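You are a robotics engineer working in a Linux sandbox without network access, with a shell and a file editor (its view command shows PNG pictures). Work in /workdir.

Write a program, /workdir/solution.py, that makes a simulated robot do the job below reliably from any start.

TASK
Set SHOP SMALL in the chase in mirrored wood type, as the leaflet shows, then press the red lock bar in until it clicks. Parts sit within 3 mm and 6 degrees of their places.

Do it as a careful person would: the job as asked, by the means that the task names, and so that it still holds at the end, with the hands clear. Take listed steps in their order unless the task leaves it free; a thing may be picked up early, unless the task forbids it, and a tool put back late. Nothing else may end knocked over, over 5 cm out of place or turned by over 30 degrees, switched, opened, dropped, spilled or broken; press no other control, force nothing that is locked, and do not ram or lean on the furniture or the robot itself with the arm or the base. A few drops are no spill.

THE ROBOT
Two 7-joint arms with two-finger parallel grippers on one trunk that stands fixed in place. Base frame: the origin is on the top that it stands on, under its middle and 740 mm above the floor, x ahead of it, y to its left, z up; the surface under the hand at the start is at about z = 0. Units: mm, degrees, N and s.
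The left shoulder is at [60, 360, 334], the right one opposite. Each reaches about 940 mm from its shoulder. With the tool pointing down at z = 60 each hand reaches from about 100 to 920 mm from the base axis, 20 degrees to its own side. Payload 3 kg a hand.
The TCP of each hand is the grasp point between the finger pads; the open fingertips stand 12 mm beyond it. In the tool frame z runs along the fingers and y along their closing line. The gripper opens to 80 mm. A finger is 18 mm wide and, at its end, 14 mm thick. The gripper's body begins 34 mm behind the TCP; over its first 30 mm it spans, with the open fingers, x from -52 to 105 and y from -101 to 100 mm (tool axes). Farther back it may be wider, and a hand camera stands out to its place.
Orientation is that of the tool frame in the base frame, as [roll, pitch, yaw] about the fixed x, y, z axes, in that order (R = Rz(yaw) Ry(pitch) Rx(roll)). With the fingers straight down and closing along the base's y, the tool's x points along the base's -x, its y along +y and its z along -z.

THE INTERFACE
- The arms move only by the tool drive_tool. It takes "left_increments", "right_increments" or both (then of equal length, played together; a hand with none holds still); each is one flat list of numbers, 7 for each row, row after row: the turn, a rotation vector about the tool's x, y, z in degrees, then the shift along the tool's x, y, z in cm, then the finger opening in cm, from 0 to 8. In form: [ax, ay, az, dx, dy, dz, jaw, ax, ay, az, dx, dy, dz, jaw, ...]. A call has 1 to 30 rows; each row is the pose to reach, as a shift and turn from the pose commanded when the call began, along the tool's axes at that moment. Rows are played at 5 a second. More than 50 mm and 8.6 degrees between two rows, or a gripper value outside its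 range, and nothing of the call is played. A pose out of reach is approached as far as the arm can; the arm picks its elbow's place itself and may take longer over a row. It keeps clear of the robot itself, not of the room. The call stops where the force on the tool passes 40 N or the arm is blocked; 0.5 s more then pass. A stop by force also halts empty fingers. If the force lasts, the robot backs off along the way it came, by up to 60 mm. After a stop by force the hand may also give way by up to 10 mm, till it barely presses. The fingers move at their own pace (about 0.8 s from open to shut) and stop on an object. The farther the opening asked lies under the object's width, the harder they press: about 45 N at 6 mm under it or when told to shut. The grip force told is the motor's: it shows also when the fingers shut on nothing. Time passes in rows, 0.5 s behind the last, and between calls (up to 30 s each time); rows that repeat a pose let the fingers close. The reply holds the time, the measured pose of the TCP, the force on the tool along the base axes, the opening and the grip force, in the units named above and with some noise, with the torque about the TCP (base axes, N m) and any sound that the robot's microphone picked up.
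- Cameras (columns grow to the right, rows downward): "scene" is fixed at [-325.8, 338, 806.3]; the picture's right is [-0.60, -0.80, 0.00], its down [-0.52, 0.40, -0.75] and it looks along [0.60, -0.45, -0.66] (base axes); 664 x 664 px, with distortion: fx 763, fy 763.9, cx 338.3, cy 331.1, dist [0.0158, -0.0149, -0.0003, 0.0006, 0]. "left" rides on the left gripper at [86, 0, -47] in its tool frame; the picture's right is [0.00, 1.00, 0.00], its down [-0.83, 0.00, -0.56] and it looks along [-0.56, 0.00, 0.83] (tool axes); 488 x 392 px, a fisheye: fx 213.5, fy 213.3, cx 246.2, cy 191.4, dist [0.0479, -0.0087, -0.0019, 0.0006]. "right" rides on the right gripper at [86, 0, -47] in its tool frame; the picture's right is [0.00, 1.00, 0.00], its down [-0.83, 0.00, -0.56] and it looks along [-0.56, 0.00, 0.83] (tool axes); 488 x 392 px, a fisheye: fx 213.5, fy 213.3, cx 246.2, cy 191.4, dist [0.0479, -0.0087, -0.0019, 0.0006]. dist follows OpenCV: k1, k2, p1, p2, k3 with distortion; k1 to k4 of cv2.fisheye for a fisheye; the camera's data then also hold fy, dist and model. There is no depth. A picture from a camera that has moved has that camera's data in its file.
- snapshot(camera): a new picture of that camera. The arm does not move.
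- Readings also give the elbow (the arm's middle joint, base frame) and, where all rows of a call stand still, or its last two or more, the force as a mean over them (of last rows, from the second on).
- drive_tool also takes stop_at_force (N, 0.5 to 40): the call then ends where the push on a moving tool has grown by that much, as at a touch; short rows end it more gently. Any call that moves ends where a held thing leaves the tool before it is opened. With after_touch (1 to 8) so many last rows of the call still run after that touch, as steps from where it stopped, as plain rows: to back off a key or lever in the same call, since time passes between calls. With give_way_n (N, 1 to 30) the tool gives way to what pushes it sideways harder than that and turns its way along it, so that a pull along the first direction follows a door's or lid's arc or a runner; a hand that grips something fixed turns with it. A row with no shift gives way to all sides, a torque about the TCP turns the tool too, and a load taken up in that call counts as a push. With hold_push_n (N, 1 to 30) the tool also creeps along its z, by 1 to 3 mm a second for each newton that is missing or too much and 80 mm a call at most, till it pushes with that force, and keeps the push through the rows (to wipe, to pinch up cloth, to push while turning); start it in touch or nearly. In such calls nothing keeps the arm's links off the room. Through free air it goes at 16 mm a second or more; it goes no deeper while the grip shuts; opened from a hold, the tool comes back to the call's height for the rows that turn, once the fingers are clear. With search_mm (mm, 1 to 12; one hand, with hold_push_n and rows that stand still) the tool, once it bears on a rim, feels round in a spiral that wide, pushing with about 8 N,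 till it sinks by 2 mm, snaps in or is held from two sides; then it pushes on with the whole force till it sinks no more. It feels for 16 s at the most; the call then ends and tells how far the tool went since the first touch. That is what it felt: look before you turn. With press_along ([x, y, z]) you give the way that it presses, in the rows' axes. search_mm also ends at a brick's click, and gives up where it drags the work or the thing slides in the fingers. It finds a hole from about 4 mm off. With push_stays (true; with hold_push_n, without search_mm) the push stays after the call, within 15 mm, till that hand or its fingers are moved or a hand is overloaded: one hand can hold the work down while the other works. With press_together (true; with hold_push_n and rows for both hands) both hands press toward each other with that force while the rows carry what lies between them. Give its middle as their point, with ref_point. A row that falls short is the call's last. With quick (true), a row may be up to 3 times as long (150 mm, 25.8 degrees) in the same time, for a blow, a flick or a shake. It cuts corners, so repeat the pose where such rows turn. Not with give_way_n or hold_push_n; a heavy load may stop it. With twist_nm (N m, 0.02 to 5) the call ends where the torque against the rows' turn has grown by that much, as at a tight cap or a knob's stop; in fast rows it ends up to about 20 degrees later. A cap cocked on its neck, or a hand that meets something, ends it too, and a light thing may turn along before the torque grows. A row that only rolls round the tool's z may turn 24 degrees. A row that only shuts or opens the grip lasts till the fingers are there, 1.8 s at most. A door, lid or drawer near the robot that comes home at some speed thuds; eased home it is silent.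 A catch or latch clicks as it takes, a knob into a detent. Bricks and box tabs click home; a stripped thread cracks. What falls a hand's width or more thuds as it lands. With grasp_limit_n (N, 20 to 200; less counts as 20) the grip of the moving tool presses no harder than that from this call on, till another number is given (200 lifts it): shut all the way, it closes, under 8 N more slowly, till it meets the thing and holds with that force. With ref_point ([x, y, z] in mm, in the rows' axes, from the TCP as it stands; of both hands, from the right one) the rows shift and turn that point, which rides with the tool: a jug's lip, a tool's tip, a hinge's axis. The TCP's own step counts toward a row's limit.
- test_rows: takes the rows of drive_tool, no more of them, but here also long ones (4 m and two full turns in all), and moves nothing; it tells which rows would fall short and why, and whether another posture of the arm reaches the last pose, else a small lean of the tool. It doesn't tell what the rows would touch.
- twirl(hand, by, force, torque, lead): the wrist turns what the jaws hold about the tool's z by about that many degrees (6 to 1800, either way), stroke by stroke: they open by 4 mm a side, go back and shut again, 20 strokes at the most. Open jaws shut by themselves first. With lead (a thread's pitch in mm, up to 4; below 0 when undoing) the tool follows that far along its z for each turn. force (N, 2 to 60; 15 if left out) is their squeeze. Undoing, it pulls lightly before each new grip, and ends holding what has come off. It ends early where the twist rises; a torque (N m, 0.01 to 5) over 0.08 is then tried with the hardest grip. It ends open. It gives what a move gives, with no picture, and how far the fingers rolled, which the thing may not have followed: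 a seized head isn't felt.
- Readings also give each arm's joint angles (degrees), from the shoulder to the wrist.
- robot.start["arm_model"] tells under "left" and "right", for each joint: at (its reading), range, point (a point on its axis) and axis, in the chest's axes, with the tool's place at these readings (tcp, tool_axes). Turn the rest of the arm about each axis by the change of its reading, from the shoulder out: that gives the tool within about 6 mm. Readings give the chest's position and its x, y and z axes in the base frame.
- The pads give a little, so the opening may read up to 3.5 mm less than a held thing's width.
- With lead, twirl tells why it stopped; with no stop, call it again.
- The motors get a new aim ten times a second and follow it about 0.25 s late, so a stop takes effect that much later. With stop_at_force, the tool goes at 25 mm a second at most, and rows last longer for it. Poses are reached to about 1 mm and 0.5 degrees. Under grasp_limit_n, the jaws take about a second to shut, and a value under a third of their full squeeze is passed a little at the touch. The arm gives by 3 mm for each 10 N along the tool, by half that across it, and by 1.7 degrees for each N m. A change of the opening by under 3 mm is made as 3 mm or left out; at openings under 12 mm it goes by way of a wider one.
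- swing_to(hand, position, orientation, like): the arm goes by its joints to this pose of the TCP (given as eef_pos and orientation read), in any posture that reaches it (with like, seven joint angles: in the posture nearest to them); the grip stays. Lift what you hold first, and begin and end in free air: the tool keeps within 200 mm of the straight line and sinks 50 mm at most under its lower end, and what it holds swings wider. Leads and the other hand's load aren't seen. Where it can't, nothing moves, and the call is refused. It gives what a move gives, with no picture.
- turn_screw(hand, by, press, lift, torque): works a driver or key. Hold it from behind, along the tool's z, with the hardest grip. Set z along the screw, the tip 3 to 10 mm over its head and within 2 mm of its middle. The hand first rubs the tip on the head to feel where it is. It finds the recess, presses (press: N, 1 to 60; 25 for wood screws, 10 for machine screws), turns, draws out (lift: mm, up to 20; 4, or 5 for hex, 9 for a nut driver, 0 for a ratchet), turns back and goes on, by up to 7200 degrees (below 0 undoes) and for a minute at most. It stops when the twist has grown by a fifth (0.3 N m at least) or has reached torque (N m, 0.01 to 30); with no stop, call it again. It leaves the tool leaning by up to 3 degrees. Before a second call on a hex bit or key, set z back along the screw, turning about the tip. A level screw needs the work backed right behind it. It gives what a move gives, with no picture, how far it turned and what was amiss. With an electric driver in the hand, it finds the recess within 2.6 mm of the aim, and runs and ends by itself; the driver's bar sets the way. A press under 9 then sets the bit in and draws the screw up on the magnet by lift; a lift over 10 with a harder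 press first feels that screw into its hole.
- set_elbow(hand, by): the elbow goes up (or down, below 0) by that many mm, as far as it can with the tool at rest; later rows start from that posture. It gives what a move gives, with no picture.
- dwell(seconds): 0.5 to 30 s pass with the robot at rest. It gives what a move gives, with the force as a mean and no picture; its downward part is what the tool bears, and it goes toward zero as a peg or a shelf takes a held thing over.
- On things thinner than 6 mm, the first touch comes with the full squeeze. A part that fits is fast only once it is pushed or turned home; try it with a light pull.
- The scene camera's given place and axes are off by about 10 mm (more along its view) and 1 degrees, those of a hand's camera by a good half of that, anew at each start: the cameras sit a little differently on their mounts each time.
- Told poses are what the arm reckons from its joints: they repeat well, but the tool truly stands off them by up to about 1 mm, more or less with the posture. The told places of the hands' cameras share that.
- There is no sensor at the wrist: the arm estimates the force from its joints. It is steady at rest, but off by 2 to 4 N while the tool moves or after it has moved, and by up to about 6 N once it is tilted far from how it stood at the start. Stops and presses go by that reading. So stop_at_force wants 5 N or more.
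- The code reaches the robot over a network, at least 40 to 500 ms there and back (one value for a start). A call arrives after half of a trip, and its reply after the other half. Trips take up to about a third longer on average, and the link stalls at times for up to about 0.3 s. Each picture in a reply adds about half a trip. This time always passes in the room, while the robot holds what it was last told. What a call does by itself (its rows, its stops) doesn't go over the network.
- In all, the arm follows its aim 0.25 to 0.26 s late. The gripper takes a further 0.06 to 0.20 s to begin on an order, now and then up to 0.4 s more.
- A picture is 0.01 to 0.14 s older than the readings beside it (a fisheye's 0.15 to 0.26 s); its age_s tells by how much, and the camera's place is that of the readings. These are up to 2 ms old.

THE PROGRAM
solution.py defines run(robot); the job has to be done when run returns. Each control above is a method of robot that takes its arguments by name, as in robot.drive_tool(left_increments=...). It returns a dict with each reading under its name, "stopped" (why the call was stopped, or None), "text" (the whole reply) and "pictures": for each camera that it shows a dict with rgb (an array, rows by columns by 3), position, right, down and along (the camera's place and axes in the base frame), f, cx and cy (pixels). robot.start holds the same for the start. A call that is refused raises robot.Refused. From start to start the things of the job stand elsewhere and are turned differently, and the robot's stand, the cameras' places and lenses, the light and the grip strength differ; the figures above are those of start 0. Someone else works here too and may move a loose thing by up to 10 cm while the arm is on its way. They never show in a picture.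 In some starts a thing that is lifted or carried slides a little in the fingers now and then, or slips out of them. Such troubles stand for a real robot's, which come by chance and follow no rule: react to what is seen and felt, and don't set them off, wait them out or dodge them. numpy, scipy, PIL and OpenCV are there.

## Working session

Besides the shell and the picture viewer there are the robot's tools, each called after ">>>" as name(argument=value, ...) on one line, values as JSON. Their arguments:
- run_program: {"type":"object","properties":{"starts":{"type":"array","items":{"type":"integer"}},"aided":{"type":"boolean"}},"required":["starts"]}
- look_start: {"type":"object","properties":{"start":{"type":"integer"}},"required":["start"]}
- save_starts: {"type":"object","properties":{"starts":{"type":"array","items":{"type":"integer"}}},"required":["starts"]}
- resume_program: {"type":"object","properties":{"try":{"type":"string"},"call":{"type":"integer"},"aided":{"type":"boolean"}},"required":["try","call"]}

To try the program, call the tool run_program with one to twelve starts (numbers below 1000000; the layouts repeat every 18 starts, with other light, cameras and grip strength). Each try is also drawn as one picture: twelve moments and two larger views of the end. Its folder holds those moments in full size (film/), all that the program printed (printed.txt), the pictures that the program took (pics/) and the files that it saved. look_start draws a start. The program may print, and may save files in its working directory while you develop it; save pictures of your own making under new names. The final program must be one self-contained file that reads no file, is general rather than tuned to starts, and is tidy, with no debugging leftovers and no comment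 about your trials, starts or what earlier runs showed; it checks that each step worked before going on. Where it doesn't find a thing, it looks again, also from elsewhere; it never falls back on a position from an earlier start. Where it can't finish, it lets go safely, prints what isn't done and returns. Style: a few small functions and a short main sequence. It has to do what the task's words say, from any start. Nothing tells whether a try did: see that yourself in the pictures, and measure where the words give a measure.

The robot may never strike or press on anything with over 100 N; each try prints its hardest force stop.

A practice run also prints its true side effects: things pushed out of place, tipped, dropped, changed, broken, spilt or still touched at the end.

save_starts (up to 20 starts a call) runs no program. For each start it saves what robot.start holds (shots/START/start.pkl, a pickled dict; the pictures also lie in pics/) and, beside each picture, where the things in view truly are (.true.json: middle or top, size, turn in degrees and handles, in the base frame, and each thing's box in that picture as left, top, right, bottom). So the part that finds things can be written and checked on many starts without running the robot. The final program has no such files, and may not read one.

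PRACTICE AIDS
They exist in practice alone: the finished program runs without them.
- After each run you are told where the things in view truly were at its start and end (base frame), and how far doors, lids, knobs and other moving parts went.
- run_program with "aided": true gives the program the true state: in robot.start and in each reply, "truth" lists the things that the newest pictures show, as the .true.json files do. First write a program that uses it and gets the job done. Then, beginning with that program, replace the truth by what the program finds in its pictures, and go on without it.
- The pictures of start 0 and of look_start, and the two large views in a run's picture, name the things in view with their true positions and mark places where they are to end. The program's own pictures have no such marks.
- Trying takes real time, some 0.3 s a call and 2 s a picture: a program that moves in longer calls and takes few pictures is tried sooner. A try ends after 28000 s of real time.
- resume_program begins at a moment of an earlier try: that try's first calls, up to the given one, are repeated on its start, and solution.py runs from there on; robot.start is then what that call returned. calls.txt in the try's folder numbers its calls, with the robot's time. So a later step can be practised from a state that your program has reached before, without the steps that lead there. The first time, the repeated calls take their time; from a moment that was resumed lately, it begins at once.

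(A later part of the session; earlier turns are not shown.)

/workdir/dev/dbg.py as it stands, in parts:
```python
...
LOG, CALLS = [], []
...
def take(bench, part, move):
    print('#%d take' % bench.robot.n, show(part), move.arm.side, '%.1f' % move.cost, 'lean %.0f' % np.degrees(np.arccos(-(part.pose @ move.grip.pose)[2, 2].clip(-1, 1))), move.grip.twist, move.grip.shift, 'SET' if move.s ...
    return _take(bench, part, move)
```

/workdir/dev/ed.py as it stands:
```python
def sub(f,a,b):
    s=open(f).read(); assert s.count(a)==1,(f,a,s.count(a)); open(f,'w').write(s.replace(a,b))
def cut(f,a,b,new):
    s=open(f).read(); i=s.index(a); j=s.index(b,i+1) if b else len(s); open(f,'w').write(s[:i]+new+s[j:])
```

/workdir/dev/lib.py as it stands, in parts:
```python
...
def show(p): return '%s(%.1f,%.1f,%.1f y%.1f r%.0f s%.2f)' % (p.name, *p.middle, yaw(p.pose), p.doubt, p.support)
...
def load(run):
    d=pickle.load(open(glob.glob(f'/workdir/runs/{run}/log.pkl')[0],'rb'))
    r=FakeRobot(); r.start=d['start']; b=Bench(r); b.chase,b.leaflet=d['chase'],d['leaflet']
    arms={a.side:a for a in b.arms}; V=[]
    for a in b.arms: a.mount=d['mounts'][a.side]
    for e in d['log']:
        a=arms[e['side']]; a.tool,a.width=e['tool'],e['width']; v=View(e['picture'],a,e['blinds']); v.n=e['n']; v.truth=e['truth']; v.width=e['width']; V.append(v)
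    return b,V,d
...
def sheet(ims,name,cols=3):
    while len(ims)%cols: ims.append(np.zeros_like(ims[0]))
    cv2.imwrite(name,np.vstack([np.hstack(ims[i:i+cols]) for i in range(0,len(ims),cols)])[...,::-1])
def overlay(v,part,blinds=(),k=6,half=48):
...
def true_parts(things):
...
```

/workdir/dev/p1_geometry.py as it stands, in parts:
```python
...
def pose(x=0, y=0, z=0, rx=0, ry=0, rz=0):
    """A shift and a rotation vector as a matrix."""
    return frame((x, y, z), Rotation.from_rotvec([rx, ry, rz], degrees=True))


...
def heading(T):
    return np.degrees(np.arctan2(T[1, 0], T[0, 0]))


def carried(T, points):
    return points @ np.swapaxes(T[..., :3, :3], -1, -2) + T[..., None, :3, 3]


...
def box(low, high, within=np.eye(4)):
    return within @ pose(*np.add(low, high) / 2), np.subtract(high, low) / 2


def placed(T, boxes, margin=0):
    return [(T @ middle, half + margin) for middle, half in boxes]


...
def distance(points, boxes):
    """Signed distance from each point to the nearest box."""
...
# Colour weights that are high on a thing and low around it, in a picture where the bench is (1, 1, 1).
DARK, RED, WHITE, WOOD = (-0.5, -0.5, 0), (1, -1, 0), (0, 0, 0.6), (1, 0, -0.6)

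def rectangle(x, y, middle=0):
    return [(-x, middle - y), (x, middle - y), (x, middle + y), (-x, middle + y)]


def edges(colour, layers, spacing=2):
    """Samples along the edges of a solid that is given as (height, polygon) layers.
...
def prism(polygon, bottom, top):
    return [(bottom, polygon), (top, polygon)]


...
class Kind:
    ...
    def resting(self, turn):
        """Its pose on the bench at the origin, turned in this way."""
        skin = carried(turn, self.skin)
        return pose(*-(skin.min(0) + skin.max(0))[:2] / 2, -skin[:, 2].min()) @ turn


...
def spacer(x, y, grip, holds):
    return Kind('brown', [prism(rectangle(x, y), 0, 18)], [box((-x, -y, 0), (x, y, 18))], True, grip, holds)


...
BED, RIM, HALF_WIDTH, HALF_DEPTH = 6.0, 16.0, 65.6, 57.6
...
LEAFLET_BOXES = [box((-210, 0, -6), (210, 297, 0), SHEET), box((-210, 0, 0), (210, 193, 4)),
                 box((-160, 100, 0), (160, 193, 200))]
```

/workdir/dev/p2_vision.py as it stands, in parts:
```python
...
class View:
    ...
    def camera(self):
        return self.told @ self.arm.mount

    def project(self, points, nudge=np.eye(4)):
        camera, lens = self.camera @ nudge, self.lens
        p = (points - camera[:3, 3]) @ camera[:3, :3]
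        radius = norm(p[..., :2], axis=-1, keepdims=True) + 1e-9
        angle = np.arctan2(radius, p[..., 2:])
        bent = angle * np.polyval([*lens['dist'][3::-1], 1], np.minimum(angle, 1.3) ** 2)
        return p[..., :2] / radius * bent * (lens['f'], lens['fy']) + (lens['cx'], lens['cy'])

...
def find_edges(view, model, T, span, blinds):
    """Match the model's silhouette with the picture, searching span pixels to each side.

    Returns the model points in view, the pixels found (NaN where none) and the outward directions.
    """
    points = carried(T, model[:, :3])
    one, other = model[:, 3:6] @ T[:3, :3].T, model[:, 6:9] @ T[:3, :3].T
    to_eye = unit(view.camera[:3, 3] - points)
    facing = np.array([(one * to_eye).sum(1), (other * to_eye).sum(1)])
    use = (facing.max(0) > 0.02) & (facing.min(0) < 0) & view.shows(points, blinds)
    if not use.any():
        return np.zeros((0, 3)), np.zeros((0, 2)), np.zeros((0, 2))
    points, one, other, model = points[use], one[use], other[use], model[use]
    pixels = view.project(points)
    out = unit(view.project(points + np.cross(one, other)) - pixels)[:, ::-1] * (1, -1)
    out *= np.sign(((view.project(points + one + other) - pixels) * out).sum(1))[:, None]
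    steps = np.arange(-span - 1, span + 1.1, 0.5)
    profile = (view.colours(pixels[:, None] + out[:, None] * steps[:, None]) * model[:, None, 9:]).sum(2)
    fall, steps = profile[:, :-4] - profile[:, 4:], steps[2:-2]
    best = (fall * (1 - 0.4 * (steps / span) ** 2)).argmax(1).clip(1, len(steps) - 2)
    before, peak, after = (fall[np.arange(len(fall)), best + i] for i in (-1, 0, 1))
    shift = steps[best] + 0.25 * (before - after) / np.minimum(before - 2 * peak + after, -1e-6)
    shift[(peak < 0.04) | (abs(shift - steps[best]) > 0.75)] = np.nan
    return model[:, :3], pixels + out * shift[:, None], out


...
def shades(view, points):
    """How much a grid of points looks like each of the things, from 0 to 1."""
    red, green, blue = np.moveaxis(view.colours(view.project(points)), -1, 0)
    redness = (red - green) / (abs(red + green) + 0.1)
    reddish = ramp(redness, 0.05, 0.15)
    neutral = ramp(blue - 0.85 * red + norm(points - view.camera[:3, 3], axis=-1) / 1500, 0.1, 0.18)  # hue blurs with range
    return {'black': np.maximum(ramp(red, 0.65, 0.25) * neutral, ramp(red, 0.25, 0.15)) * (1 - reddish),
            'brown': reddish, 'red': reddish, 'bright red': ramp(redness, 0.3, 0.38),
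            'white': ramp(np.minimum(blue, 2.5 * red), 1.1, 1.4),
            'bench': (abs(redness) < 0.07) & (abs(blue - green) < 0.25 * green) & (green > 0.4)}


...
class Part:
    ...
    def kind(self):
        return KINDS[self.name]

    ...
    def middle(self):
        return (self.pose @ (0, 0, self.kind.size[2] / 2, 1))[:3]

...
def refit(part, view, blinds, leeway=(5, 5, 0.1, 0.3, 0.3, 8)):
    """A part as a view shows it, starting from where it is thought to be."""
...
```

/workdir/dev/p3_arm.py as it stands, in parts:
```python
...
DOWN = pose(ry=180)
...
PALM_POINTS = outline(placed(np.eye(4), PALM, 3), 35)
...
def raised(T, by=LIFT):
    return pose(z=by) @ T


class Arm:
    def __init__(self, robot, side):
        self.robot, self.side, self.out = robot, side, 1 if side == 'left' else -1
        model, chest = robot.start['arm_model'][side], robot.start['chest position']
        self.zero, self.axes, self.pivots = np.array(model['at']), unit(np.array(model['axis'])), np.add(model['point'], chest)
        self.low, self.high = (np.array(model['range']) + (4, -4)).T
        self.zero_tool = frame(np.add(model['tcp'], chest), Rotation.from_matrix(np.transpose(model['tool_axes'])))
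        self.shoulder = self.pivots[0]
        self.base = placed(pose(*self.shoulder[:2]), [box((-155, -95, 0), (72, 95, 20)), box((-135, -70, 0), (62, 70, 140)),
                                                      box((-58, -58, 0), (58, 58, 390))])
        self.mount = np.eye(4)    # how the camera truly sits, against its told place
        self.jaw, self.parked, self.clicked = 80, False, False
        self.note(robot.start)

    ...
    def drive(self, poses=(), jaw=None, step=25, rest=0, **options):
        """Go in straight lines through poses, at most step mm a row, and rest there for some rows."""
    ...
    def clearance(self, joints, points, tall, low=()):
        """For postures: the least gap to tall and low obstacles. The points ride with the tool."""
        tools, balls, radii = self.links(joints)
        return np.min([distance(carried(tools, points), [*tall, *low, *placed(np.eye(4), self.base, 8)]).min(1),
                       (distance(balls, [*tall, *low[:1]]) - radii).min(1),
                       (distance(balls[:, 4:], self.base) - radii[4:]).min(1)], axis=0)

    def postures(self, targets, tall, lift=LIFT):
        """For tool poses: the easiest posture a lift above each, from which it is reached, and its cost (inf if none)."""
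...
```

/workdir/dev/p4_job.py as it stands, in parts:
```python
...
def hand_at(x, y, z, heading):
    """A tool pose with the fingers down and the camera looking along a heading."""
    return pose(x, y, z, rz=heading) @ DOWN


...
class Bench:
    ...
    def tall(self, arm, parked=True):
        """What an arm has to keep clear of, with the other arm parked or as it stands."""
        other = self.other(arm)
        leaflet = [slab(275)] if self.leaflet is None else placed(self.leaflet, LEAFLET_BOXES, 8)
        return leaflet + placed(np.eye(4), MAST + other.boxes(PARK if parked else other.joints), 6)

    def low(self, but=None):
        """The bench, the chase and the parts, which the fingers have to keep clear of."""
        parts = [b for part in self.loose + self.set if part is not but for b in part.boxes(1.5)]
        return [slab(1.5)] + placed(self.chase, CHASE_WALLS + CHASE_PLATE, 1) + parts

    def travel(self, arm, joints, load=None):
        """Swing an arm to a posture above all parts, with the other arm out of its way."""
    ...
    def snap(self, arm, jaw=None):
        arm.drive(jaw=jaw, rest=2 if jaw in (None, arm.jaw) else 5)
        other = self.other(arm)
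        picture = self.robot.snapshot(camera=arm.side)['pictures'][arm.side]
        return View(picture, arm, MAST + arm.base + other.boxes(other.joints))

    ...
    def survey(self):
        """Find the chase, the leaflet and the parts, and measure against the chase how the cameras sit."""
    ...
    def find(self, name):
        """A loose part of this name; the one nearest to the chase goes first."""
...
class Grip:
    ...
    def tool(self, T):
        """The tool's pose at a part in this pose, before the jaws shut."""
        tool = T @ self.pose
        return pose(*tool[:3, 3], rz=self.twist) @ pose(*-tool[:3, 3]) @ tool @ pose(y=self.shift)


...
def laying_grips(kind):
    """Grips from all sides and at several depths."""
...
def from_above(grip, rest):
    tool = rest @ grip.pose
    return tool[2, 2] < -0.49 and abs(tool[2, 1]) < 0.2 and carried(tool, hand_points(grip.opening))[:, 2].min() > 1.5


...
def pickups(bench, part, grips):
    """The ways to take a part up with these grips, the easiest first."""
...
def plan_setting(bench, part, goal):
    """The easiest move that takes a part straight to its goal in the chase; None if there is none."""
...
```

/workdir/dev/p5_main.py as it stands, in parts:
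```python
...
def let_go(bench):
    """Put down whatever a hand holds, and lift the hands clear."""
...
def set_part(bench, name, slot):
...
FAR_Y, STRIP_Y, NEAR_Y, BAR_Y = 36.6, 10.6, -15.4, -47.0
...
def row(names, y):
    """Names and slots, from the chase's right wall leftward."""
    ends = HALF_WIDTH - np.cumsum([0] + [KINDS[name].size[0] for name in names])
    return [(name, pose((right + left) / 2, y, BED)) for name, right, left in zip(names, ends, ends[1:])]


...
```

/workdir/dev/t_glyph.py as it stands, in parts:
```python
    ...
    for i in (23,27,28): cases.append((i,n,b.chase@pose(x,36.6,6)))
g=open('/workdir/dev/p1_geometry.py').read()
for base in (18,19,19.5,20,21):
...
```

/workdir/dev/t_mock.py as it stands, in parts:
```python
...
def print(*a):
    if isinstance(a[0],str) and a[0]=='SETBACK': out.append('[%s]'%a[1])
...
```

```bash
cd /workdir/dev; python - <<'E'
from ed import *
sub('p2_vision.py',"redness = (red - green) / (abs(red + green) + 0.1)","redness = (red - 1.2 * green + 0.2 * blue) / (abs(red + green) + 0.1)")
sub('p1_geometry.py',"(1, -1, 0), (0, 0, 0.6)","(1, -1.2, 0.2), (0, 0, 0.6)")
E
cat > t_close.py <<'E'
exec(open('/workdir/dev/lib.py').read())
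runs=sorted(os.path.basename(os.path.dirname(f)) for pat in (sys.argv[1:] or ['02[14]*']) for f in glob.glob(f'/workdir/runs/{pat}/log.pkl'))
R=[];ims=[]
for run in runs:
    b,V,d=load(run)
    for v in V:
        if v.width<70 or not v.truth or v.tool[2,3]>75: continue
        for p in true_parts([t for t in v.truth if t['tilt']<5 or t['name']=='lock bar']):
            if p.pose[2,3]>3 and p.middle[2]>10.5 or norm(p.middle[:2]-v.tool[:2,3])>55: continue
            if p.name=='bar' and p.middle[2]<12: q=max((refit(Part('bar',pose(*p.middle[:2],rz=heading(p.pose)+a)@p.kind.resting(pose(rx=90))),v,[]) for a in (0,180)),key=lambda q:q.support)
            else: q=refit(p,v,placed(b.leaflet, LEAFLET_BOXES, 6))
            R.append((p.name,q.support,q.doubt,norm((q.middle-p.middle)[:2])))
            if q.support<.62 and len(ims)<18 and (run,p.name) not in [x[0] for x in ims]: ims.append(((run,p.name),overlay(v,q,k=2,half=100 if p.name in('bar','strip') else 100)[100:300,100:300] if p.name not in ('bar','strip') else cv2.resize(overlay(v,q,k=2,half=100),(200,200)))); print(run,v.n,show(q))
for grp in ('SHOPMAL',('block',),('strip',),('bar',)):
    r=np.array([x[1:] for x in R if x[0] in grp]); print(grp,len(r),'support',np.percentile(r[:,0],[0,5,25,50]).round(2).tolist(),'err',np.percentile(r[:,2],[50,95,100]))
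if ims: sheet([x[1] for x in ims],'/tmp/a.png',6)
E
sed -i '1s/^/import os\n/' lib.py; python t_close.py; python t_reg.py | grep -v missed
```

```text
021_start4 165 block(246.2,-439.0,9.0 y3.9 r342 s0.57)
024_start10 133 block(408.3,-164.1,9.0 y93.9 r343 s0.56)
024_start13 156 block(281.4,-286.4,9.0 y116.0 r378 s0.50)
024_start7 158 block(473.4,-341.3,9.0 y-126.5 r364 s0.56)
024_start8 188 block(467.2,-225.1,9.0 y109.3 r412 s0.47)
024_start9 190 strip(432.8,-141.9,9.0 y88.5 r322 s0.50)
SHOPMAL 145 support [0.63, 0.73, 0.83, 0.92] err [0.6 1.3 1.6]
('block',) 19 support [0.44, 0.47, 0.56, 0.59] err [0.6 1.3 1.5]
('strip',) 18 support [0.47, 0.48, 0.53, 0.79] err [0.7 1.5 1.7]
('bar',) 13 support [0.83, 0.84, 0.86, 0.89] err [0.7 1.3 1.7]
SHOPMAL 0 n 186 recall 0.866 support 0.90 p5 0.75 err p95 1.3 0.9
SHOPMAL 200 n 278 recall 0.831 support 0.93 p5 0.76 err p95 1.5 1.1
SHOPMAL 400 n 397 recall 0.829 support 0.92 p5 0.71 err p95 2.0 1.6
SHOPMAL 600 n 322 recall 0.627 support 0.91 p5 0.70 err p95 2.4 2.2
('block',) 0 n 19 recall 0.421 support 0.66 p5 0.59 err p95 1.2 0.8
('block',) 200 n 42 recall 0.786 support 0.73 p5 0.52 err p95 2.5 2.7
('block',) 400 n 33 recall 0.788 support 0.70 p5 0.54 err p95 2.8 5.5
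('block',) 600 n 28 recall 0.786 support 0.72 p5 0.48 err p95 3.8 10.0
('strip',) 0 n 20 recall 0.600 support 0.75 p5 0.54 err p95 8.4 0.4
('strip',) 200 n 23 recall 0.913 support 0.79 p5 0.60 err p95 2.0 0.6
('strip',) 400 n 24 recall 0.875 support 0.76 p5 0.60 err p95 2.6 0.7
('strip',) 600 n 34 recall 0.676 support 0.85 p5 0.69 err p95 7.8 0.7
('bar',) 0 n 18 recall 0.944 support 0.88 p5 0.65 err p95 1.0 0.4
('bar',) 200 n 25 recall 0.880 support 0.87 p5 0.73 err p95 1.7 0.5
('bar',) 400 n 34 recall 0.824 support 0.81 p5 0.66 err p95 2.6 0.9
('bar',) 600 n 36 recall 0.833 support 0.84 p5 0.66 err p95 4.1 0.8
30 FP [('start1', 29, 'L', 1039, np.float64(0.6)), ('start1', 45, 'L', 530, np.float64(0.77)), ('start1', 136, 'L', 599, np.float64(0.58)), ('start4', 20, 'L', 787, np.float64(0.56)), ('start4', 248, 'P', 570, np.float64(0.63)), ('start5', 21, 'L', 671, np.float64(0.9)), ('start5', 25, 'L', 424, np.float64(0.46)), ('start5', 248, 'L', 362, np.float64(0.48)), ('start10', 21, 'P', 1290, np.float64(0.6)), ('start10', 29, 'strip', 829, np.float64(0.57)), ('start11', 7, 'L', 1163, np.float64(0.81)), ('start11', 95, 'L', 1173, np.float64(0.77)), ('start11', 119, 'L', 1126, np.float64(0.6)), ('start11', 153, 'L', 738, np.float64(0.6)), ('start15', 84, 'L', 724, np.float64(0.62)), ('start15', 99, 'L', 391, np.float64(0.65)), ('start15', 136, 'strip', 643, np.float64(0.57)), ('start15', 164, 'L', 1325, np.float64(0.62)), ('start16', 89, 'L', 596, np.float64(0.65)), ('start8', 42, 'P', 608, np.float64(0.58))]
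```

View /tmp/a.png

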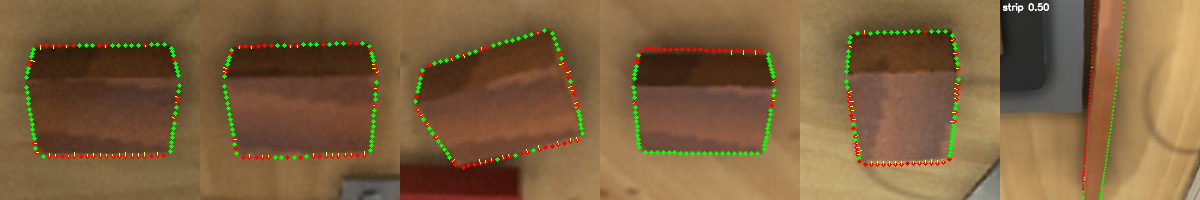

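```bash
cd /workdir/dev; for w in "(1, -1, 0)" "(0.7, -1, 0)" "(0.5, -1, 0)" "(0.7, -1.1, 0.1)"; do sed -i "s/^DARK, RED, WHITE, WOOD = (-0.5, -0.5, 0), ([^)]*), /DARK, RED, WHITE, WOOD = (-0.5, -0.5, 0), $w, /" p1_geometry.py; echo "$w"; python t_close.py | tail -3; done
```

```text
(1, -1, 0)
('block',) 19 support [0.43, 0.5, 0.62, 0.67] err [0.6 1.7 1.9]
('strip',) 18 support [0.48, 0.49, 0.54, 0.81] err [0.7 1.6 2. ]
('bar',) 13 support [0.7, 0.73, 0.81, 0.92] err [0.6 1.3 1.8]
(0.7, -1, 0)
('block',) 19 support [0.47, 0.5, 0.64, 0.69] err [0.5 1.7 1.9]
('strip',) 18 support [0.43, 0.43, 0.48, 0.61] err [0.8 1.7 2. ]
('bar',) 13 support [0.68, 0.7, 0.81, 0.92] err [0.6 1.4 1.9]
(0.5, -1, 0)
('block',) 19 support [0.44, 0.51, 0.66, 0.69] err [0.5 1.7 1.9]
('strip',) 18 support [0.34, 0.38, 0.42, 0.48] err [0.9 1.8 2. ]
('bar',) 13 support [0.69, 0.7, 0.79, 0.91] err [0.6 1.4 2. ]
(0.7, -1.1, 0.1)
('block',) 19 support [0.45, 0.51, 0.63, 0.69] err [0.5 1.7 1.9]
('strip',) 18 support [0.43, 0.43, 0.48, 0.61] err [0.8 1.8 2. ]
('bar',) 13 support [0.72, 0.72, 0.83, 0.91] err [0.6 1.4 1.9]
```

```bash
cd /workdir/dev; sed -i "s/^DARK, RED, WHITE, WOOD = (-0.5, -0.5, 0), ([^)]*), /DARK, RED, WHITE, WOOD = (-0.5, -0.5, 0), (1, -1, 0), /" p1_geometry.py; cat > t_f.py <<'E'
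exec(open('/workdir/dev/lib.py').read())
from collections import defaultdict
np.set_printoptions(precision=2)
runs=sorted(os.path.basename(os.path.dirname(f)) for f in glob.glob(f'/workdir/runs/02[14]*/log.pkl'))
R=defaultdict(list); ims=[]
for run in runs:
    b,V,d=load(run)
    for v in V:
        if v.width<70 or not v.truth or v.tool[2,3]>75: continue
        for p in true_parts([t for t in v.truth if t['tilt']<5]):
            if p.pose[2,3]>3 or norm(p.middle[:2]-v.tool[:2,3])>55 or p.kind.colour!='brown': continue
            q=refit(p,v,[])
            pts,pix,out=find_edges(v,q.edges(v),q.pose,3,[])
            W=carried(q.pose,pts); e=((pix-v.project(W))*out).sum(1); mm=e*norm(W-v.camera[:3,3],axis=1)/213
            for z,x in zip(pts[:,2],mm):
                if np.isfinite(x): R[p.name,'top' if z>17.9 else 'bottom' if z<.1 else 'vert'].append(x)
            if (run,v.n) in (('024_start9',190),('024_start7',158)): ims.append(overlay(v,q,k=8,half=36))
for k,x in R.items(): print(k,len(x),np.percentile(x,[10,25,50,75,90]))
sheet(ims,'/tmp/a.png',2)
E
python t_f.py
```

```text
('block', 'bottom') 339 [-0.45 -0.23 -0.08  0.03  0.18]
('block', 'top') 915 [-1.21 -0.9  -0.46 -0.17 -0.02]
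('block', 'vert') 302 [-0.25 -0.13  0.01  0.14  0.26]
('strip', 'bottom') 276 [-1.74 -1.55 -1.39 -0.65  0.03]
('strip', 'top') 1859 [-0.38 -0.18 -0.03  0.1   0.27]
('strip', 'vert') 236 [-1.04 -0.37 -0.11  0.05  0.21]
```

View /tmp/a.png

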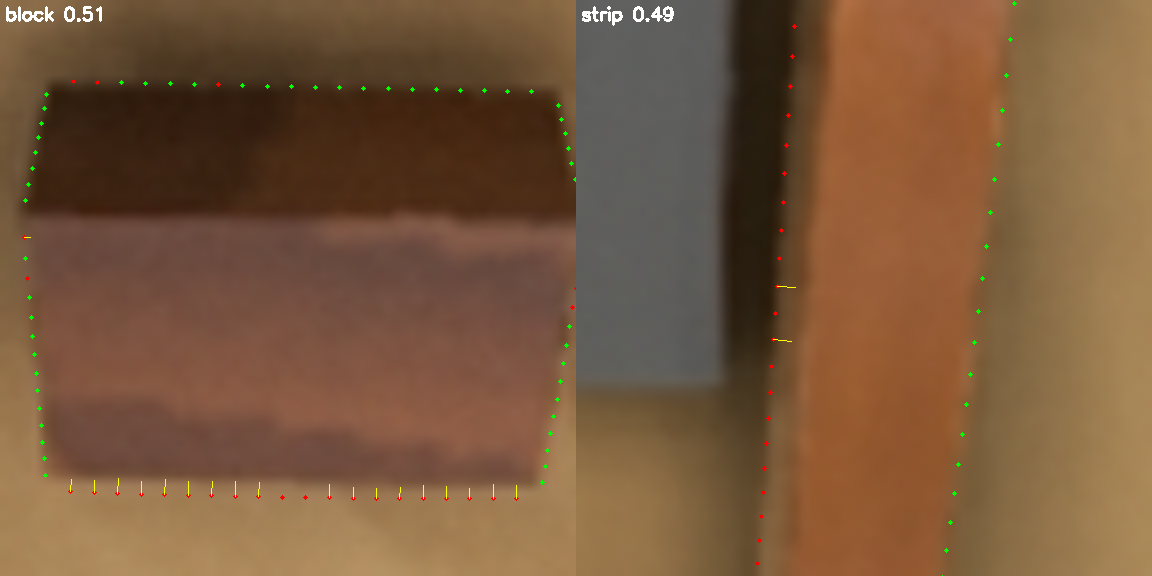

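```bash
cd /workdir/dev; cp p1_geometry.py /tmp/p1; cp p2_vision.py /tmp/p2; for h in 17.3 16.8; do for g in 0.02 0.15 0.25; do sed "s/\[prism(rectangle(x, y), 0, 18)\]/[prism(rectangle(x, y), 0, $h)]/" /tmp/p1 > p1_geometry.py; sed "s/facing.max(0) > 0.02/facing.max(0) > $g/" /tmp/p2 > p2_vision.py; echo "$h $g"; python t_close.py | tail -4; done; done; cp /tmp/p1 p1_geometry.py; cp /tmp/p2 p2_vision.py
```

```text
17.3 0.02
SHOPMAL 145 support [0.63, 0.73, 0.83, 0.92] err [0.6 1.3 1.6]
('block',) 19 support [0.65, 0.66, 0.76, 0.8] err [0.4 1.6 1.7]
('strip',) 18 support [0.48, 0.49, 0.55, 0.82] err [0.8 1.7 2. ]
('bar',) 13 support [0.7, 0.73, 0.81, 0.92] err [0.6 1.3 1.8]
17.3 0.15
SHOPMAL 145 support [0.59, 0.73, 0.84, 0.96] err [0.6 1.3 1.6]
('block',) 19 support [0.65, 0.67, 0.76, 0.8] err [0.4 1.6 1.7]
('strip',) 18 support [0.74, 0.75, 0.84, 0.9] err [0.8 1.7 2. ]
('bar',) 13 support [0.83, 0.88, 0.94, 0.99] err [0.7 1.4 1.8]
17.3 0.25
SHOPMAL 145 support [0.61, 0.72, 0.84, 0.96] err [0.6 1.3 1.6]
('block',) 19 support [0.65, 0.67, 0.76, 0.8] err [0.4 1.6 1.7]
('strip',) 18 support [0.76, 0.79, 0.85, 0.93] err [0.9 1.5 1.7]
('bar',) 13 support [0.91, 0.92, 0.94, 0.99] err [0.7 1.4 1.8]
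16.8 0.02
SHOPMAL 145 support [0.63, 0.73, 0.83, 0.92] err [0.6 1.3 1.6]
('block',) 19 support [0.73, 0.74, 0.86, 0.9] err [0.6 1.8 1.8]
('strip',) 18 support [0.48, 0.49, 0.56, 0.81] err [0.9 1.7 1.9]
('bar',) 13 support [0.7, 0.73, 0.81, 0.92] err [0.6 1.3 1.8]
16.8 0.15
SHOPMAL 145 support [0.59, 0.73, 0.84, 0.96] err [0.6 1.3 1.6]
('block',) 19 support [0.73, 0.74, 0.86, 0.9] err [0.6 1.7 1.8]
('strip',) 18 support [0.72, 0.75, 0.84, 0.88] err [0.9 1.7 1.9]
('bar',) 13 support [0.83, 0.88, 0.94, 0.99] err [0.7 1.4 1.8]
16.8 0.25
SHOPMAL 145 support [0.61, 0.72, 0.84, 0.96] err [0.6 1.3 1.6]
('block',) 19 support [0.73, 0.74, 0.86, 0.9] err [0.6 1.7 1.8]
('strip',) 18 support [0.8, 0.8, 0.85, 0.92] err [1.  1.8 2.1]
('bar',) 13 support [0.91, 0.92, 0.94, 0.99] err [0.7 1.4 1.8]
```

```bash
cd /workdir/dev; python - <<'E'
from ed import *
sub('p1_geometry.py',"[prism(rectangle(x, y), 0, 18)]","[prism(rectangle(x, y), 0, 17)]")
sub('p2_vision.py',"facing.max(0) > 0.02","facing.max(0) > 0.25")
E
python t_reg.py | cut -c1-2500
```

```text
SHOPMAL 0 n 186 recall 0.866 support 0.92 p5 0.74 err p95 1.3 0.9
SHOPMAL 200 n 278 recall 0.831 support 0.95 p5 0.79 err p95 1.6 1.2
SHOPMAL 400 n 397 recall 0.824 support 0.91 p5 0.70 err p95 2.2 1.7
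SHOPMAL 600 n 322 recall 0.627 support 0.90 p5 0.70 err p95 2.6 2.3
('block',) 0 n 19 recall 0.474 support 0.88 p5 0.66 err p95 2.9 0.4
('block',) 200 n 43 recall 0.791 support 0.95 p5 0.82 err p95 1.7 0.9
('block',) 400 n 33 recall 0.818 support 0.90 p5 0.70 err p95 3.2 3.8
('block',) 600 n 28 recall 0.821 support 0.92 p5 0.63 err p95 3.3 6.2
('strip',) 0 n 20 recall 0.650 support 0.86 p5 0.74 err p95 7.9 0.5
('strip',) 200 n 23 recall 0.913 support 0.92 p5 0.75 err p95 1.8 0.6
('strip',) 400 n 25 recall 0.880 support 0.92 p5 0.80 err p95 2.9 0.4
('strip',) 600 n 34 recall 0.676 support 0.95 p5 0.87 err p95 3.0 0.6
('bar',) 0 n 18 recall 0.944 support 0.96 p5 0.87 err p95 1.9 0.3
('bar',) 200 n 25 recall 0.880 support 0.94 p5 0.84 err p95 1.7 0.4
('bar',) 400 n 34 recall 0.853 support 0.90 p5 0.71 err p95 1.9 0.6
('bar',) 600 n 36 recall 0.833 support 0.92 p5 0.74 err p95 3.6 0.8
missed near [('021_start1', 29, 'S', 222), ('021_start2', 72, 'L', 112), ('021_start2', 88, 'L', 112), ('021_start2', 104, 'L', 111), ('021_start2', 120, 'L', 110), ('021_start2', 136, 'L', 111), ('021_start2', 152, 'L', 111), ('021_start2', 168, 'L', 112), ('021_start2', 184, 'L', 111), ('021_start4', 24, 'H', 184), ('021_start4', 41, 'O', 154), ('021_start4', 41, 'M', 226), ('021_start4', 53, 'S', 223), ('021_start4', 61, 'S', 205), ('021_start4', 234, 'S', 220), ('021_start5', 196, 'L', 129), ('024_start10', 69, 'H', 164), ('024_start10', 133, 'block', 167), ('024_start10', 162, 'strip', 163), ('024_start10', 179, 'bar', 209), ('024_start10', 235, 'bar', 162), ('024_start10', 261, 'L', 223), ('024_start10', 265, 'L', 210), ('024_start11', 58, 'S', 172), ('024_start11', 73, 'block', 110), ('024_start12', 29, 'L', 165), ('024_start12', 49, 'S', 182), ('024_start13', 62, 'O', 158), ('024_start13',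 92, 'O', 204), ('024_start13', 156, 'block', 178), ('024_start13', 159, 'block', 185), ('024_start14', 45, 'H', 168), ('024_start14', 257, 'M', 157), ('024_start14', 257, 'L', 210), ('024_start16', 32, 'M', 215), ('024_start16', 41, 'L', 175), ('024_start2', 72, 'L', 111), ('024_start2', 147, 'L', 171), ('024_start6', 53, 'S', 247), ('024_start6', 197, 'S', 232), ('024_start7', 98, 'S', 208), ('024_start7', 158, 'block', 187), ('024_start7', 178, 'strip', 186), ('024_start8', 46, 'S', 178), ('024_start8', 89, 'block', 197), ('024_start8', 134, 'P', 193), ('024_start8', 169, 'L', 186), ('024_start8', 176, 'block', 202), ('024_start8', 188, 'block', 201), ('024_start8', 200, 'block', 199), ('024_start8', 212, 'block', 199), ('024_start8', 224, 'block', 202), ('024_start8', 236, 'block', 200), ('024_start8', 248, 'block', 199), ('024_start9', 46, 'strip', 226), ('024_start9', 108, 'S', 102), ('024_start9', 190, 'strip', 118), ('024_start9', 198, 'strip', 119), ('024_start9', 206, 'strip', 118), ('024_start9', 214, 'strip', 119), ('024_start9', 222, 'strip', 118), ('024_start9', 294, 'M', 234)]
39 FP [('start1', 29, 'L', 1039, np.float64(0.6)), ('start1', 45, 'L', 556, np.float64(0.71)), ('start1', 136, 'L', 560, np.float64(0.68)), ('start1', 164, 'P', 587, np.float64(0.56)), ('start4', 20, 'L', 787, np.float64(0.56)), ('start4', 248, 'P', 570, np.float64(0.63)), ('start5', 21, 'L', 671, np.float64(0.9)), ('start5', 25, 'L', 412, np.float64(0.49)), ('start5', 230, 'bar', 582, np.float64(0.67)), ('start5', 248, 'L', 336, np.float64(0.54)), ('start10', 21, 'P', 1290, np.float64(0.6)), ('start10', 29, 'strip', 764, np.float64(0.75)), ('start11', 7, 'L', 1208, np.float64(0.7)), ('start11', 95, 'L', 1201, np.float64(0.7)), ('start11', 153, 'L', 738, np.float64(0.6)), ('start14',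 294, 'L', 574, np.float64(0.6)), ('start15', 21, 'P', 684, np.float64(0.88)), ('start15', 84, 'L', 724, np.float64(0.62)), ('start15', 99, 'L', 336, np.float64(0.79)), ('start15', 136, 'P', 694, np.float64(0.86)), ('start15', 136, 'strip', 608, np.float64(0.65)), ('start15', 164, 'L', 1325, np.float64(0.62)), ('start16', 89, 'L', 605, np.float64(0.62)), ('start6', 24, 'bar', 1112, np.float64(0.71)), ('start7', 45, 'L', 481, np.float64(0.45)), ('start8', 24, 'P', 496, np.float64(0.48)), ('start8', 42, 'P', 590, np.float64(0.62)), ('start9', 190, 'strip', 226, np.float64(0.78)), ('start9', 198, 'strip', 225, np.float64(0.78)), ('start9', 206, 'strip', 225, np.float64(0.78)), ('start9', 214, 'strip', 226, np.float64(0.78)), ('start9', 222, 'strip', 222, np.float64(0.78))]
```

```bash
cd /workdir/dev; python - <<'E'
from ed import *
sub('p3_arm.py',"""        self.mount = np.eye(4)    # how""","""        self.posts = [box((x, y, 0), (x, y, 90)) for x, y, _ in (self.shoulder, self.shoulder * (1, -1, 1))]
        self.mount = np.eye(4)    # how""")
sub('p3_arm.py',"""                       (distance(balls, [*tall, *low[:1]]) - radii).min(1),""","""                       distance(carried(tools, PALM_POINTS), self.posts).min(1) - 105,    # the robot's own rule
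                       (distance(balls, [*tall, *low[:1]]) - radii).min(1),""")
E
cat > x_drop.py <<'E'
def job(bench):
    bench.survey()
    rng = np.random.default_rng(int(abs(bench.chase[0,3]*1000+bench.chase[1,3]*777)))
    slots=row([*'SHOP','block'], FAR_Y)
    for name, slot in slots[:2]: set_part(bench, name, slot)
    names=[*'OPSMALL','block','strip','bar']; rng.shuffle(names)
    drops=[]; dropped=[]
    for name in names:
        try:
            if not any(p.name==name for p in bench.loose): continue
            part=bench.find(name)
            move=plan_setting(bench,part,bench.chase@pose(0,0,BED)) if part.pose[2,2]>.7 else (pickups(bench,part,[g for g in laying_grips(part.kind) if from_above(g,part.pose)]) or [None])[0]
            if move is None: continue
            arm=move.arm; bench.travel(arm,move.start)
            v=bench.snap(arm,80); q=refit(part,v,[])
            if q.support<.5: continue
            part.pose=q.pose
            take(bench,part,move); held=inv(move.grip.pose)
            for _ in range(10):
                at=carried(bench.chase,np.array([[rng.uniform(-150,150),rng.uniform(-140,60),0]]))[0]
                if all(norm(at[:2]-d[:2])>60 for d in dropped): break
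            for _ in range(30):
                T=pose(*at[:2],rng.uniform(85,100),rz=rng.uniform(0,360))@pose(rx=rng.uniform(-22,22),ry=rng.uniform(-50,50))@DOWN
                j,c=arm.postures(T[None],bench.tall(arm),0)
                if c[0]<3: break
            arm.drive([raised(arm.tool,50)])
            bench.travel(arm,j[0],carried(held,part.kind.skin))
            a=rng.uniform(0,6.28); arm.drive([pose(40*np.cos(a),40*np.sin(a))@arm.tool],jaw=min(80,move.grip.width+30),step=15,rest=2)
            spot=arm.tool[:3,3].copy(); dropped.append(spot)
            arm.drive([raised(arm.tool,30)])
            first=len(LOG)
            tools=[hand_at(*spot[:2],z,turn) for z in (120,200) for turn in (0,90,180,270)]
            views=list(itertools.islice(bench.views(arm,tools),4))
            drops.append(dict(name=name,spot=spot,views=list(range(first,len(LOG))),known=[(p.name,p.pose) for p in bench.loose+bench.set]))
            pickle.dump(drops,open('drops.pkl','wb'))
        except Setback as e:
            print('SETBACK',name,e); let_go(bench)
E
./mk.sh p1_geometry.py p2_vision.py p3_arm.py p4_job.py p5_main.py dbg.py x_drop.py x_job.py; sed -i 's/^def take(bench, part, move):\n    print/&/' dbg.py; python - <<'E'
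from ed import *
sub('/workdir/dev/dbg.py',"'SET' if move.sets else 'LAY %s' % move.goal[:3, 3])","'SET' if move.sets else 'LAY %s' % (None if move.goal is None else move.goal[:3, 3]))")
E
./mk.sh p1_geometry.py p2_vision.py p3_arm.py p4_job.py p5_main.py dbg.py x_drop.py x_job.py
```

```text
built
built
```

>>> run_program(starts=[1,7,8,9,13,17], aided=true)

```text
start 1: the program ran to its end; ended at 442 s after 271 calls; force stops 0; side effects: none; picture: runs/027_start1/film.png
truly, at the start (base frame, mm): type letter s middle [246.0, 0.0, 12.0], turned -5.0 degrees; type letter h middle [303.0, 168.0, 12.0], turned -132.0 degrees; type letter o middle [373.0, 242.0, 12.0], turned 105.0 degrees; type letter p middle [460.0, 165.0, 12.0], turned 60.0 degrees; type letter s middle [596.0, 150.0, 12.0], turned -56.0 degrees; type letter m middle [456.0, 33.0, 12.0], turned -105.0 degrees; type letter a middle [230.0, 126.0, 12.0], turned -9.0 degrees; type letter l middle [393.0, 117.0, 12.0], turned 95.0 degrees; type letter l middle [336.0, 66.0, 12.0], turned 145.0 degrees; spacing block middle [236.0, -285.0, 9.0], turned 15.0 degrees; spacing strip middle [285.0, -476.0, 9.0], turned -98.0 degrees; lock bar middle [181.0, -154.0, 10.0], turned 46.0 degrees; type setting leaflet middle [633.0, -114.0, 133.0], turned -86.0 degrees
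truly, at the end (base frame, mm): type letter s middle [416.0, -154.0, 18.0], turned -90.0 degrees; type letter h middle [416.0, -128.0, 18.0], turned -90.0 degrees; type letter o middle [230.0, -81.0, 12.0], turned -156.0 degrees; type letter p middle [460.0, 165.0, 12.0], turned 60.0 degrees; type letter m middle [456.0, 33.0, 12.0], turned -105.0 degrees; type letter l middle [376.0, -61.0, 16.0], turned -69.0 degrees; type letter l middle [241.0, -6.0, 12.0], turned 37.0 degrees; spacing block middle [236.0, -285.0, 9.0], turned 15.0 degrees; spacing strip middle [278.0, -138.0, 5.0], turned -90.0 degrees; lock bar middle [247.0, -167.0, 10.0], turned -86.0 degrees; type setting leaflet middle [633.0, -114.0, 133.0], turned -86.0 degrees
cpu 18 chase [379.2 -99.4   0. ] -89.9

start 7: the program ran to its end; ended at 490 s after 267 calls; force stops 0; side effects: none; picture: runs/027_start7/film.png
truly, at the start (base frame, mm): type letter s middle [421.0, 323.0, 12.0], turned 109.0 degrees; type letter h middle [279.0, 340.0, 12.0], turned -67.0 degrees; type letter o middle [461.0, 220.0, 12.0], turned -104.0 degrees; type letter s middle [491.0, 11.0, 12.0], turned -161.0 degrees; type letter m middle [584.0, 316.0, 12.0], turned 52.0 degrees; type letter a middle [184.0, 263.0, 12.0], turned 134.0 degrees; type letter l middle [530.0, 373.0, 12.0], turned -3.0 degrees; type letter l middle [340.0, 232.0, 12.0], turned 9.0 degrees; spacing block middle [474.0, -342.0, 9.0], turned -126.0 degrees; spacing strip middle [421.0, -236.0, 9.0], turned -106.0 degrees; lock bar middle [207.0, -94.0, 10.0], turned 95.0 degrees; type setting leaflet middle [646.0, 21.0, 133.0], turned -87.0 degrees
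truly, at the end (base frame, mm): type letter s middle [347.0, 58.0, 25.0], turned 146.0 degrees; type letter h middle [416.0, -28.0, 18.0], turned 90.0 degrees; type letter o middle [384.0, 194.0, 12.0], turned -38.0 degrees; type letter p middle [153.0, 78.0, 12.0], turned 157.0 degrees; type letter s middle [416.0, -54.0, 18.0], turned 90.0 degrees; type letter m middle [276.0, -26.0, 16.0], turned -151.0 degrees; type letter a middle [184.0, 263.0, 12.0], turned 134.0 degrees; type letter l middle [530.0, 373.0, 12.0], turned -3.0 degrees; type letter l middle [347.0, -37.0, 18.0], turned 89.0 degrees; spacing block middle [474.0, -342.0, 9.0], turned -126.0 degrees; spacing strip middle [421.0, -236.0, 9.0], turned -106.0 degrees; lock bar middle [208.0, -89.0, 18.0], turned 102.0 degrees; type setting leaflet middle [646.0, 21.0, 133.0], turned -87.0 degrees
cpu 20 chase [379.7   0.2   0. ] -90.0

start 8: the program ran to its end; ended at 297 s after 161 calls; force stops 0; side effects: none; picture: runs/027_start8/film.png
truly, at the start (base frame, mm): type letter s middle [205.0, 75.0, 12.0], turned 105.0 degrees; type letter h middle [307.0, 204.0, 12.0], turned 6.0 degrees; type letter o middle [112.0, 207.0, 12.0], turned 156.0 degrees; type letter p middle [466.0, 298.0, 12.0], turned -161.0 degrees; type letter s middle [318.0, 36.0, 12.0], turned 87.0 degrees; type letter m middle [99.0, 77.0, 12.0], turned 32.0 degrees; type letter a middle [168.0, -60.0, 12.0], turned -125.0 degrees; type letter l middle [445.0, -48.0, 12.0], turned 150.0 degrees; type letter l middle [417.0, 212.0, 12.0], turned -84.0 degrees; spacing block middle [467.0, -225.0, 9.0], turned 110.0 degrees; spacing strip middle [197.0, -436.0, 9.0], turned 110.0 degrees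; lock bar middle [270.0, -266.0, 10.0], turned -121.0 degrees; type setting leaflet middle [582.0, 37.0, 133.0], turned -90.0 degrees
truly, at the end (base frame, mm): type letter s middle [308.0, 71.0, 12.0], turned -117.0 degrees; type letter h middle [366.0, -127.0, 18.0], turned -90.0 degrees; type letter o middle [112.0, 207.0, 12.0], turned 156.0 degrees; type letter s middle [366.0, -154.0, 18.0], turned 90.0 degrees; type letter m middle [99.0, 77.0, 12.0], turned 32.0 degrees; type letter a middle [168.0, -60.0, 12.0], turned -125.0 degrees; type letter l middle [445.0, -48.0, 12.0], turned 150.0 degrees; spacing block middle [467.0, -225.0, 9.0], turned 110.0 degrees; spacing strip middle [197.0, -436.0, 9.0], turned 110.0 degrees; lock bar middle [386.0, -143.0, 37.0], turned 71.0 degrees; type setting leaflet middle [582.0, 37.0, 133.0], turned -90.0 degrees
cpu 15 chase [ 330.1 -100.5    0. ] -90.0

start 9: the program ran to its end; ended at 538 s after 271 calls; force stops 0; side effects: none; picture: runs/027_start9/film.png
truly, at the start (base frame, mm): type letter s middle [223.0, 225.0, 12.0], turned 41.0 degrees; type letter h middle [342.0, 140.0, 12.0], turned -112.0 degrees; type letter o middle [192.0, 315.0, 12.0], turned 133.0 degrees; type letter p middle [420.0, 183.0, 12.0], turned 133.0 degrees; type letter s middle [138.0, 78.0, 12.0], turned -16.0 degrees; type letter m middle [571.0, 209.0, 12.0], turned -103.0 degrees; type letter a middle [294.0, 366.0, 12.0], turned 157.0 degrees; type letter l middle [260.0, 92.0, 12.0], turned 46.0 degrees; type letter l middle [381.0, 333.0, 12.0], turned 109.0 degrees; spacing block middle [278.0, -236.0, 9.0], turned 2.0 degrees; spacing strip middle [432.0, -143.0, 9.0], turned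 89.0 degrees; lock bar middle [191.0, -183.0, 10.0], turned -116.0 degrees; type setting leaflet middle [601.0, -48.0, 133.0], turned -89.0 degrees
truly, at the end (base frame, mm): type letter s middle [381.0, 104.0, 12.0], turned 61.0 degrees; type letter h middle [353.0, -77.0, 18.0], turned -86.0 degrees; type letter o middle [192.0, 315.0, 12.0], turned 133.0 degrees; type letter p middle [318.0, -63.0, 18.0], turned 7.0 degrees; type letter s middle [366.0, -104.0, 18.0], turned -90.0 degrees; type letter m middle [571.0, 209.0, 12.0], turned -103.0 degrees; type letter a middle [79.0, 133.0, 12.0], turned 180.0 degrees; type letter l middle [306.0, 153.0, 12.0], turned 40.0 degrees; type letter l middle [381.0, 333.0, 12.0], turned 109.0 degrees; spacing block middle [316.0, 0.0, 26.0], turned -93.0 degrees; spacing strip middle [434.0, -145.0, 9.0], turned 87.0 degrees; lock bar middle [419.0, -67.0, 23.0], turned 33.0 degrees; type setting leaflet middle [601.0, -48.0, 133.0], turned -89.0 degrees
cpu 23 chase [330.7 -50.2   0. ] -90.0

start 13: the program ran to its end; ended at 565 s after 300 calls; force stops 0; side effects: none; picture: runs/027_start13/film.png
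truly, at the start (base frame, mm): type letter s middle [353.0, 89.0, 12.0], turned 123.0 degrees; type letter h middle [341.0, 207.0, 12.0], turned -8.0 degrees; type letter o middle [447.0, -70.0, 12.0], turned -75.0 degrees; type letter p middle [279.0, 60.0, 12.0], turned -118.0 degrees; type letter s middle [507.0, 324.0, 12.0], turned -79.0 degrees; type letter m middle [160.0, -174.0, 12.0], turned 6.0 degrees; type letter a middle [137.0, -30.0, 12.0], turned -112.0 degrees; type letter l middle [465.0, 151.0, 12.0], turned -14.0 degrees; type letter l middle [270.0, 152.0, 12.0], turned 50.0 degrees; spacing block middle [281.0, -285.0, 9.0], turned 117.0 degrees; spacing strip middle [407.0, -355.0, 9.0], turned 166.0 degrees; lock bar middle [229.0, -348.0, 10.0], turned 5.0 degrees; type setting leaflet middle [589.0, -100.0, 133.0], turned -90.0 degrees
truly, at the end (base frame, mm): type letter s middle [366.0, -154.0, 18.0], turned 90.0 degrees; type letter h middle [366.0, -128.0, 18.0], turned -90.0 degrees; type letter o middle [447.0, -70.0, 12.0], turned -75.0 degrees; type letter p middle [279.0, 60.0, 12.0], turned -118.0 degrees; type letter s middle [365.0, -274.0, 12.0], turned -125.0 degrees; type letter m middle [310.0, 35.0, 18.0], turned -47.0 degrees; type letter a middle [137.0, -30.0, 12.0], turned -112.0 degrees; type letter l middle [200.0, -174.0, 12.0], turned 162.0 degrees; type letter l middle [296.0, -116.0, 16.0], turned -147.0 degrees; spacing block middle [299.0, -267.0, 15.0], turned 68.0 degrees; spacing strip middle [324.0, -50.0, 19.0], turned -91.0 degrees; lock bar middle [244.0, -122.0, 24.0], turned 155.0 degrees; type setting leaflet middle [589.0, -100.0, 133.0], turned -90.0 degrees
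cpu 19 chase [ 330.3 -100.2    0. ] -90.0

start 17: the program ran to its end; ended at 586 s after 320 calls; force stops 0; side effects: none; picture: runs/027_start17/film.png
truly, at the start (base frame, mm): type letter s middle [426.0, -185.0, 12.0], turned 8.0 degrees; type letter p middle [506.0, 314.0, 12.0], turned -57.0 degrees; type letter s middle [199.0, 15.0, 12.0], turned -167.0 degrees; type letter m middle [520.0, 248.0, 12.0], turned 124.0 degrees; type letter a middle [371.0, 185.0, 12.0], turned 120.0 degrees; type letter l middle [309.0, 332.0, 12.0], turned -54.0 degrees; type letter l middle [198.0, -120.0, 12.0], turned 20.0 degrees; spacing block middle [407.0, -344.0, 9.0], turned 79.0 degrees; spacing strip middle [282.0, -316.0, 9.0], turned -173.0 degrees; type setting leaflet middle [595.0, -13.0, 133.0], turned -89.0 degrees
truly, at the end (base frame, mm): type letter s middle [258.0, -171.0, 15.0], turned -140.0 degrees; type letter h middle [366.0, -78.0, 18.0], turned 90.0 degrees; type letter o middle [71.0, 85.0, 12.0], turned 1.0 degrees; type letter p middle [210.0, -12.0, 12.0], turned -142.0 degrees; type letter s middle [366.0, -104.0, 18.0], turned -90.0 degrees; type letter m middle [520.0, 248.0, 12.0], turned 124.0 degrees; type letter a middle [311.0, -19.0, 22.0], turned -83.0 degrees; type letter l middle [157.0, -17.0, 10.0], turned -92.0 degrees; type letter l middle [485.0, -67.0, 12.0], turned 6.0 degrees; spacing block middle [407.0, -344.0, 9.0], turned 79.0 degrees; spacing strip middle [373.0, -298.0, 9.0], turned -173.0 degrees; lock bar middle [115.0, -64.0, 10.0], turned -84.0 degrees; type setting leaflet middle [595.0, -13.0, 133.0], turned -89.0 degrees
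cpu 29 chase [330.5 -50.5   0. ] -90.1
```

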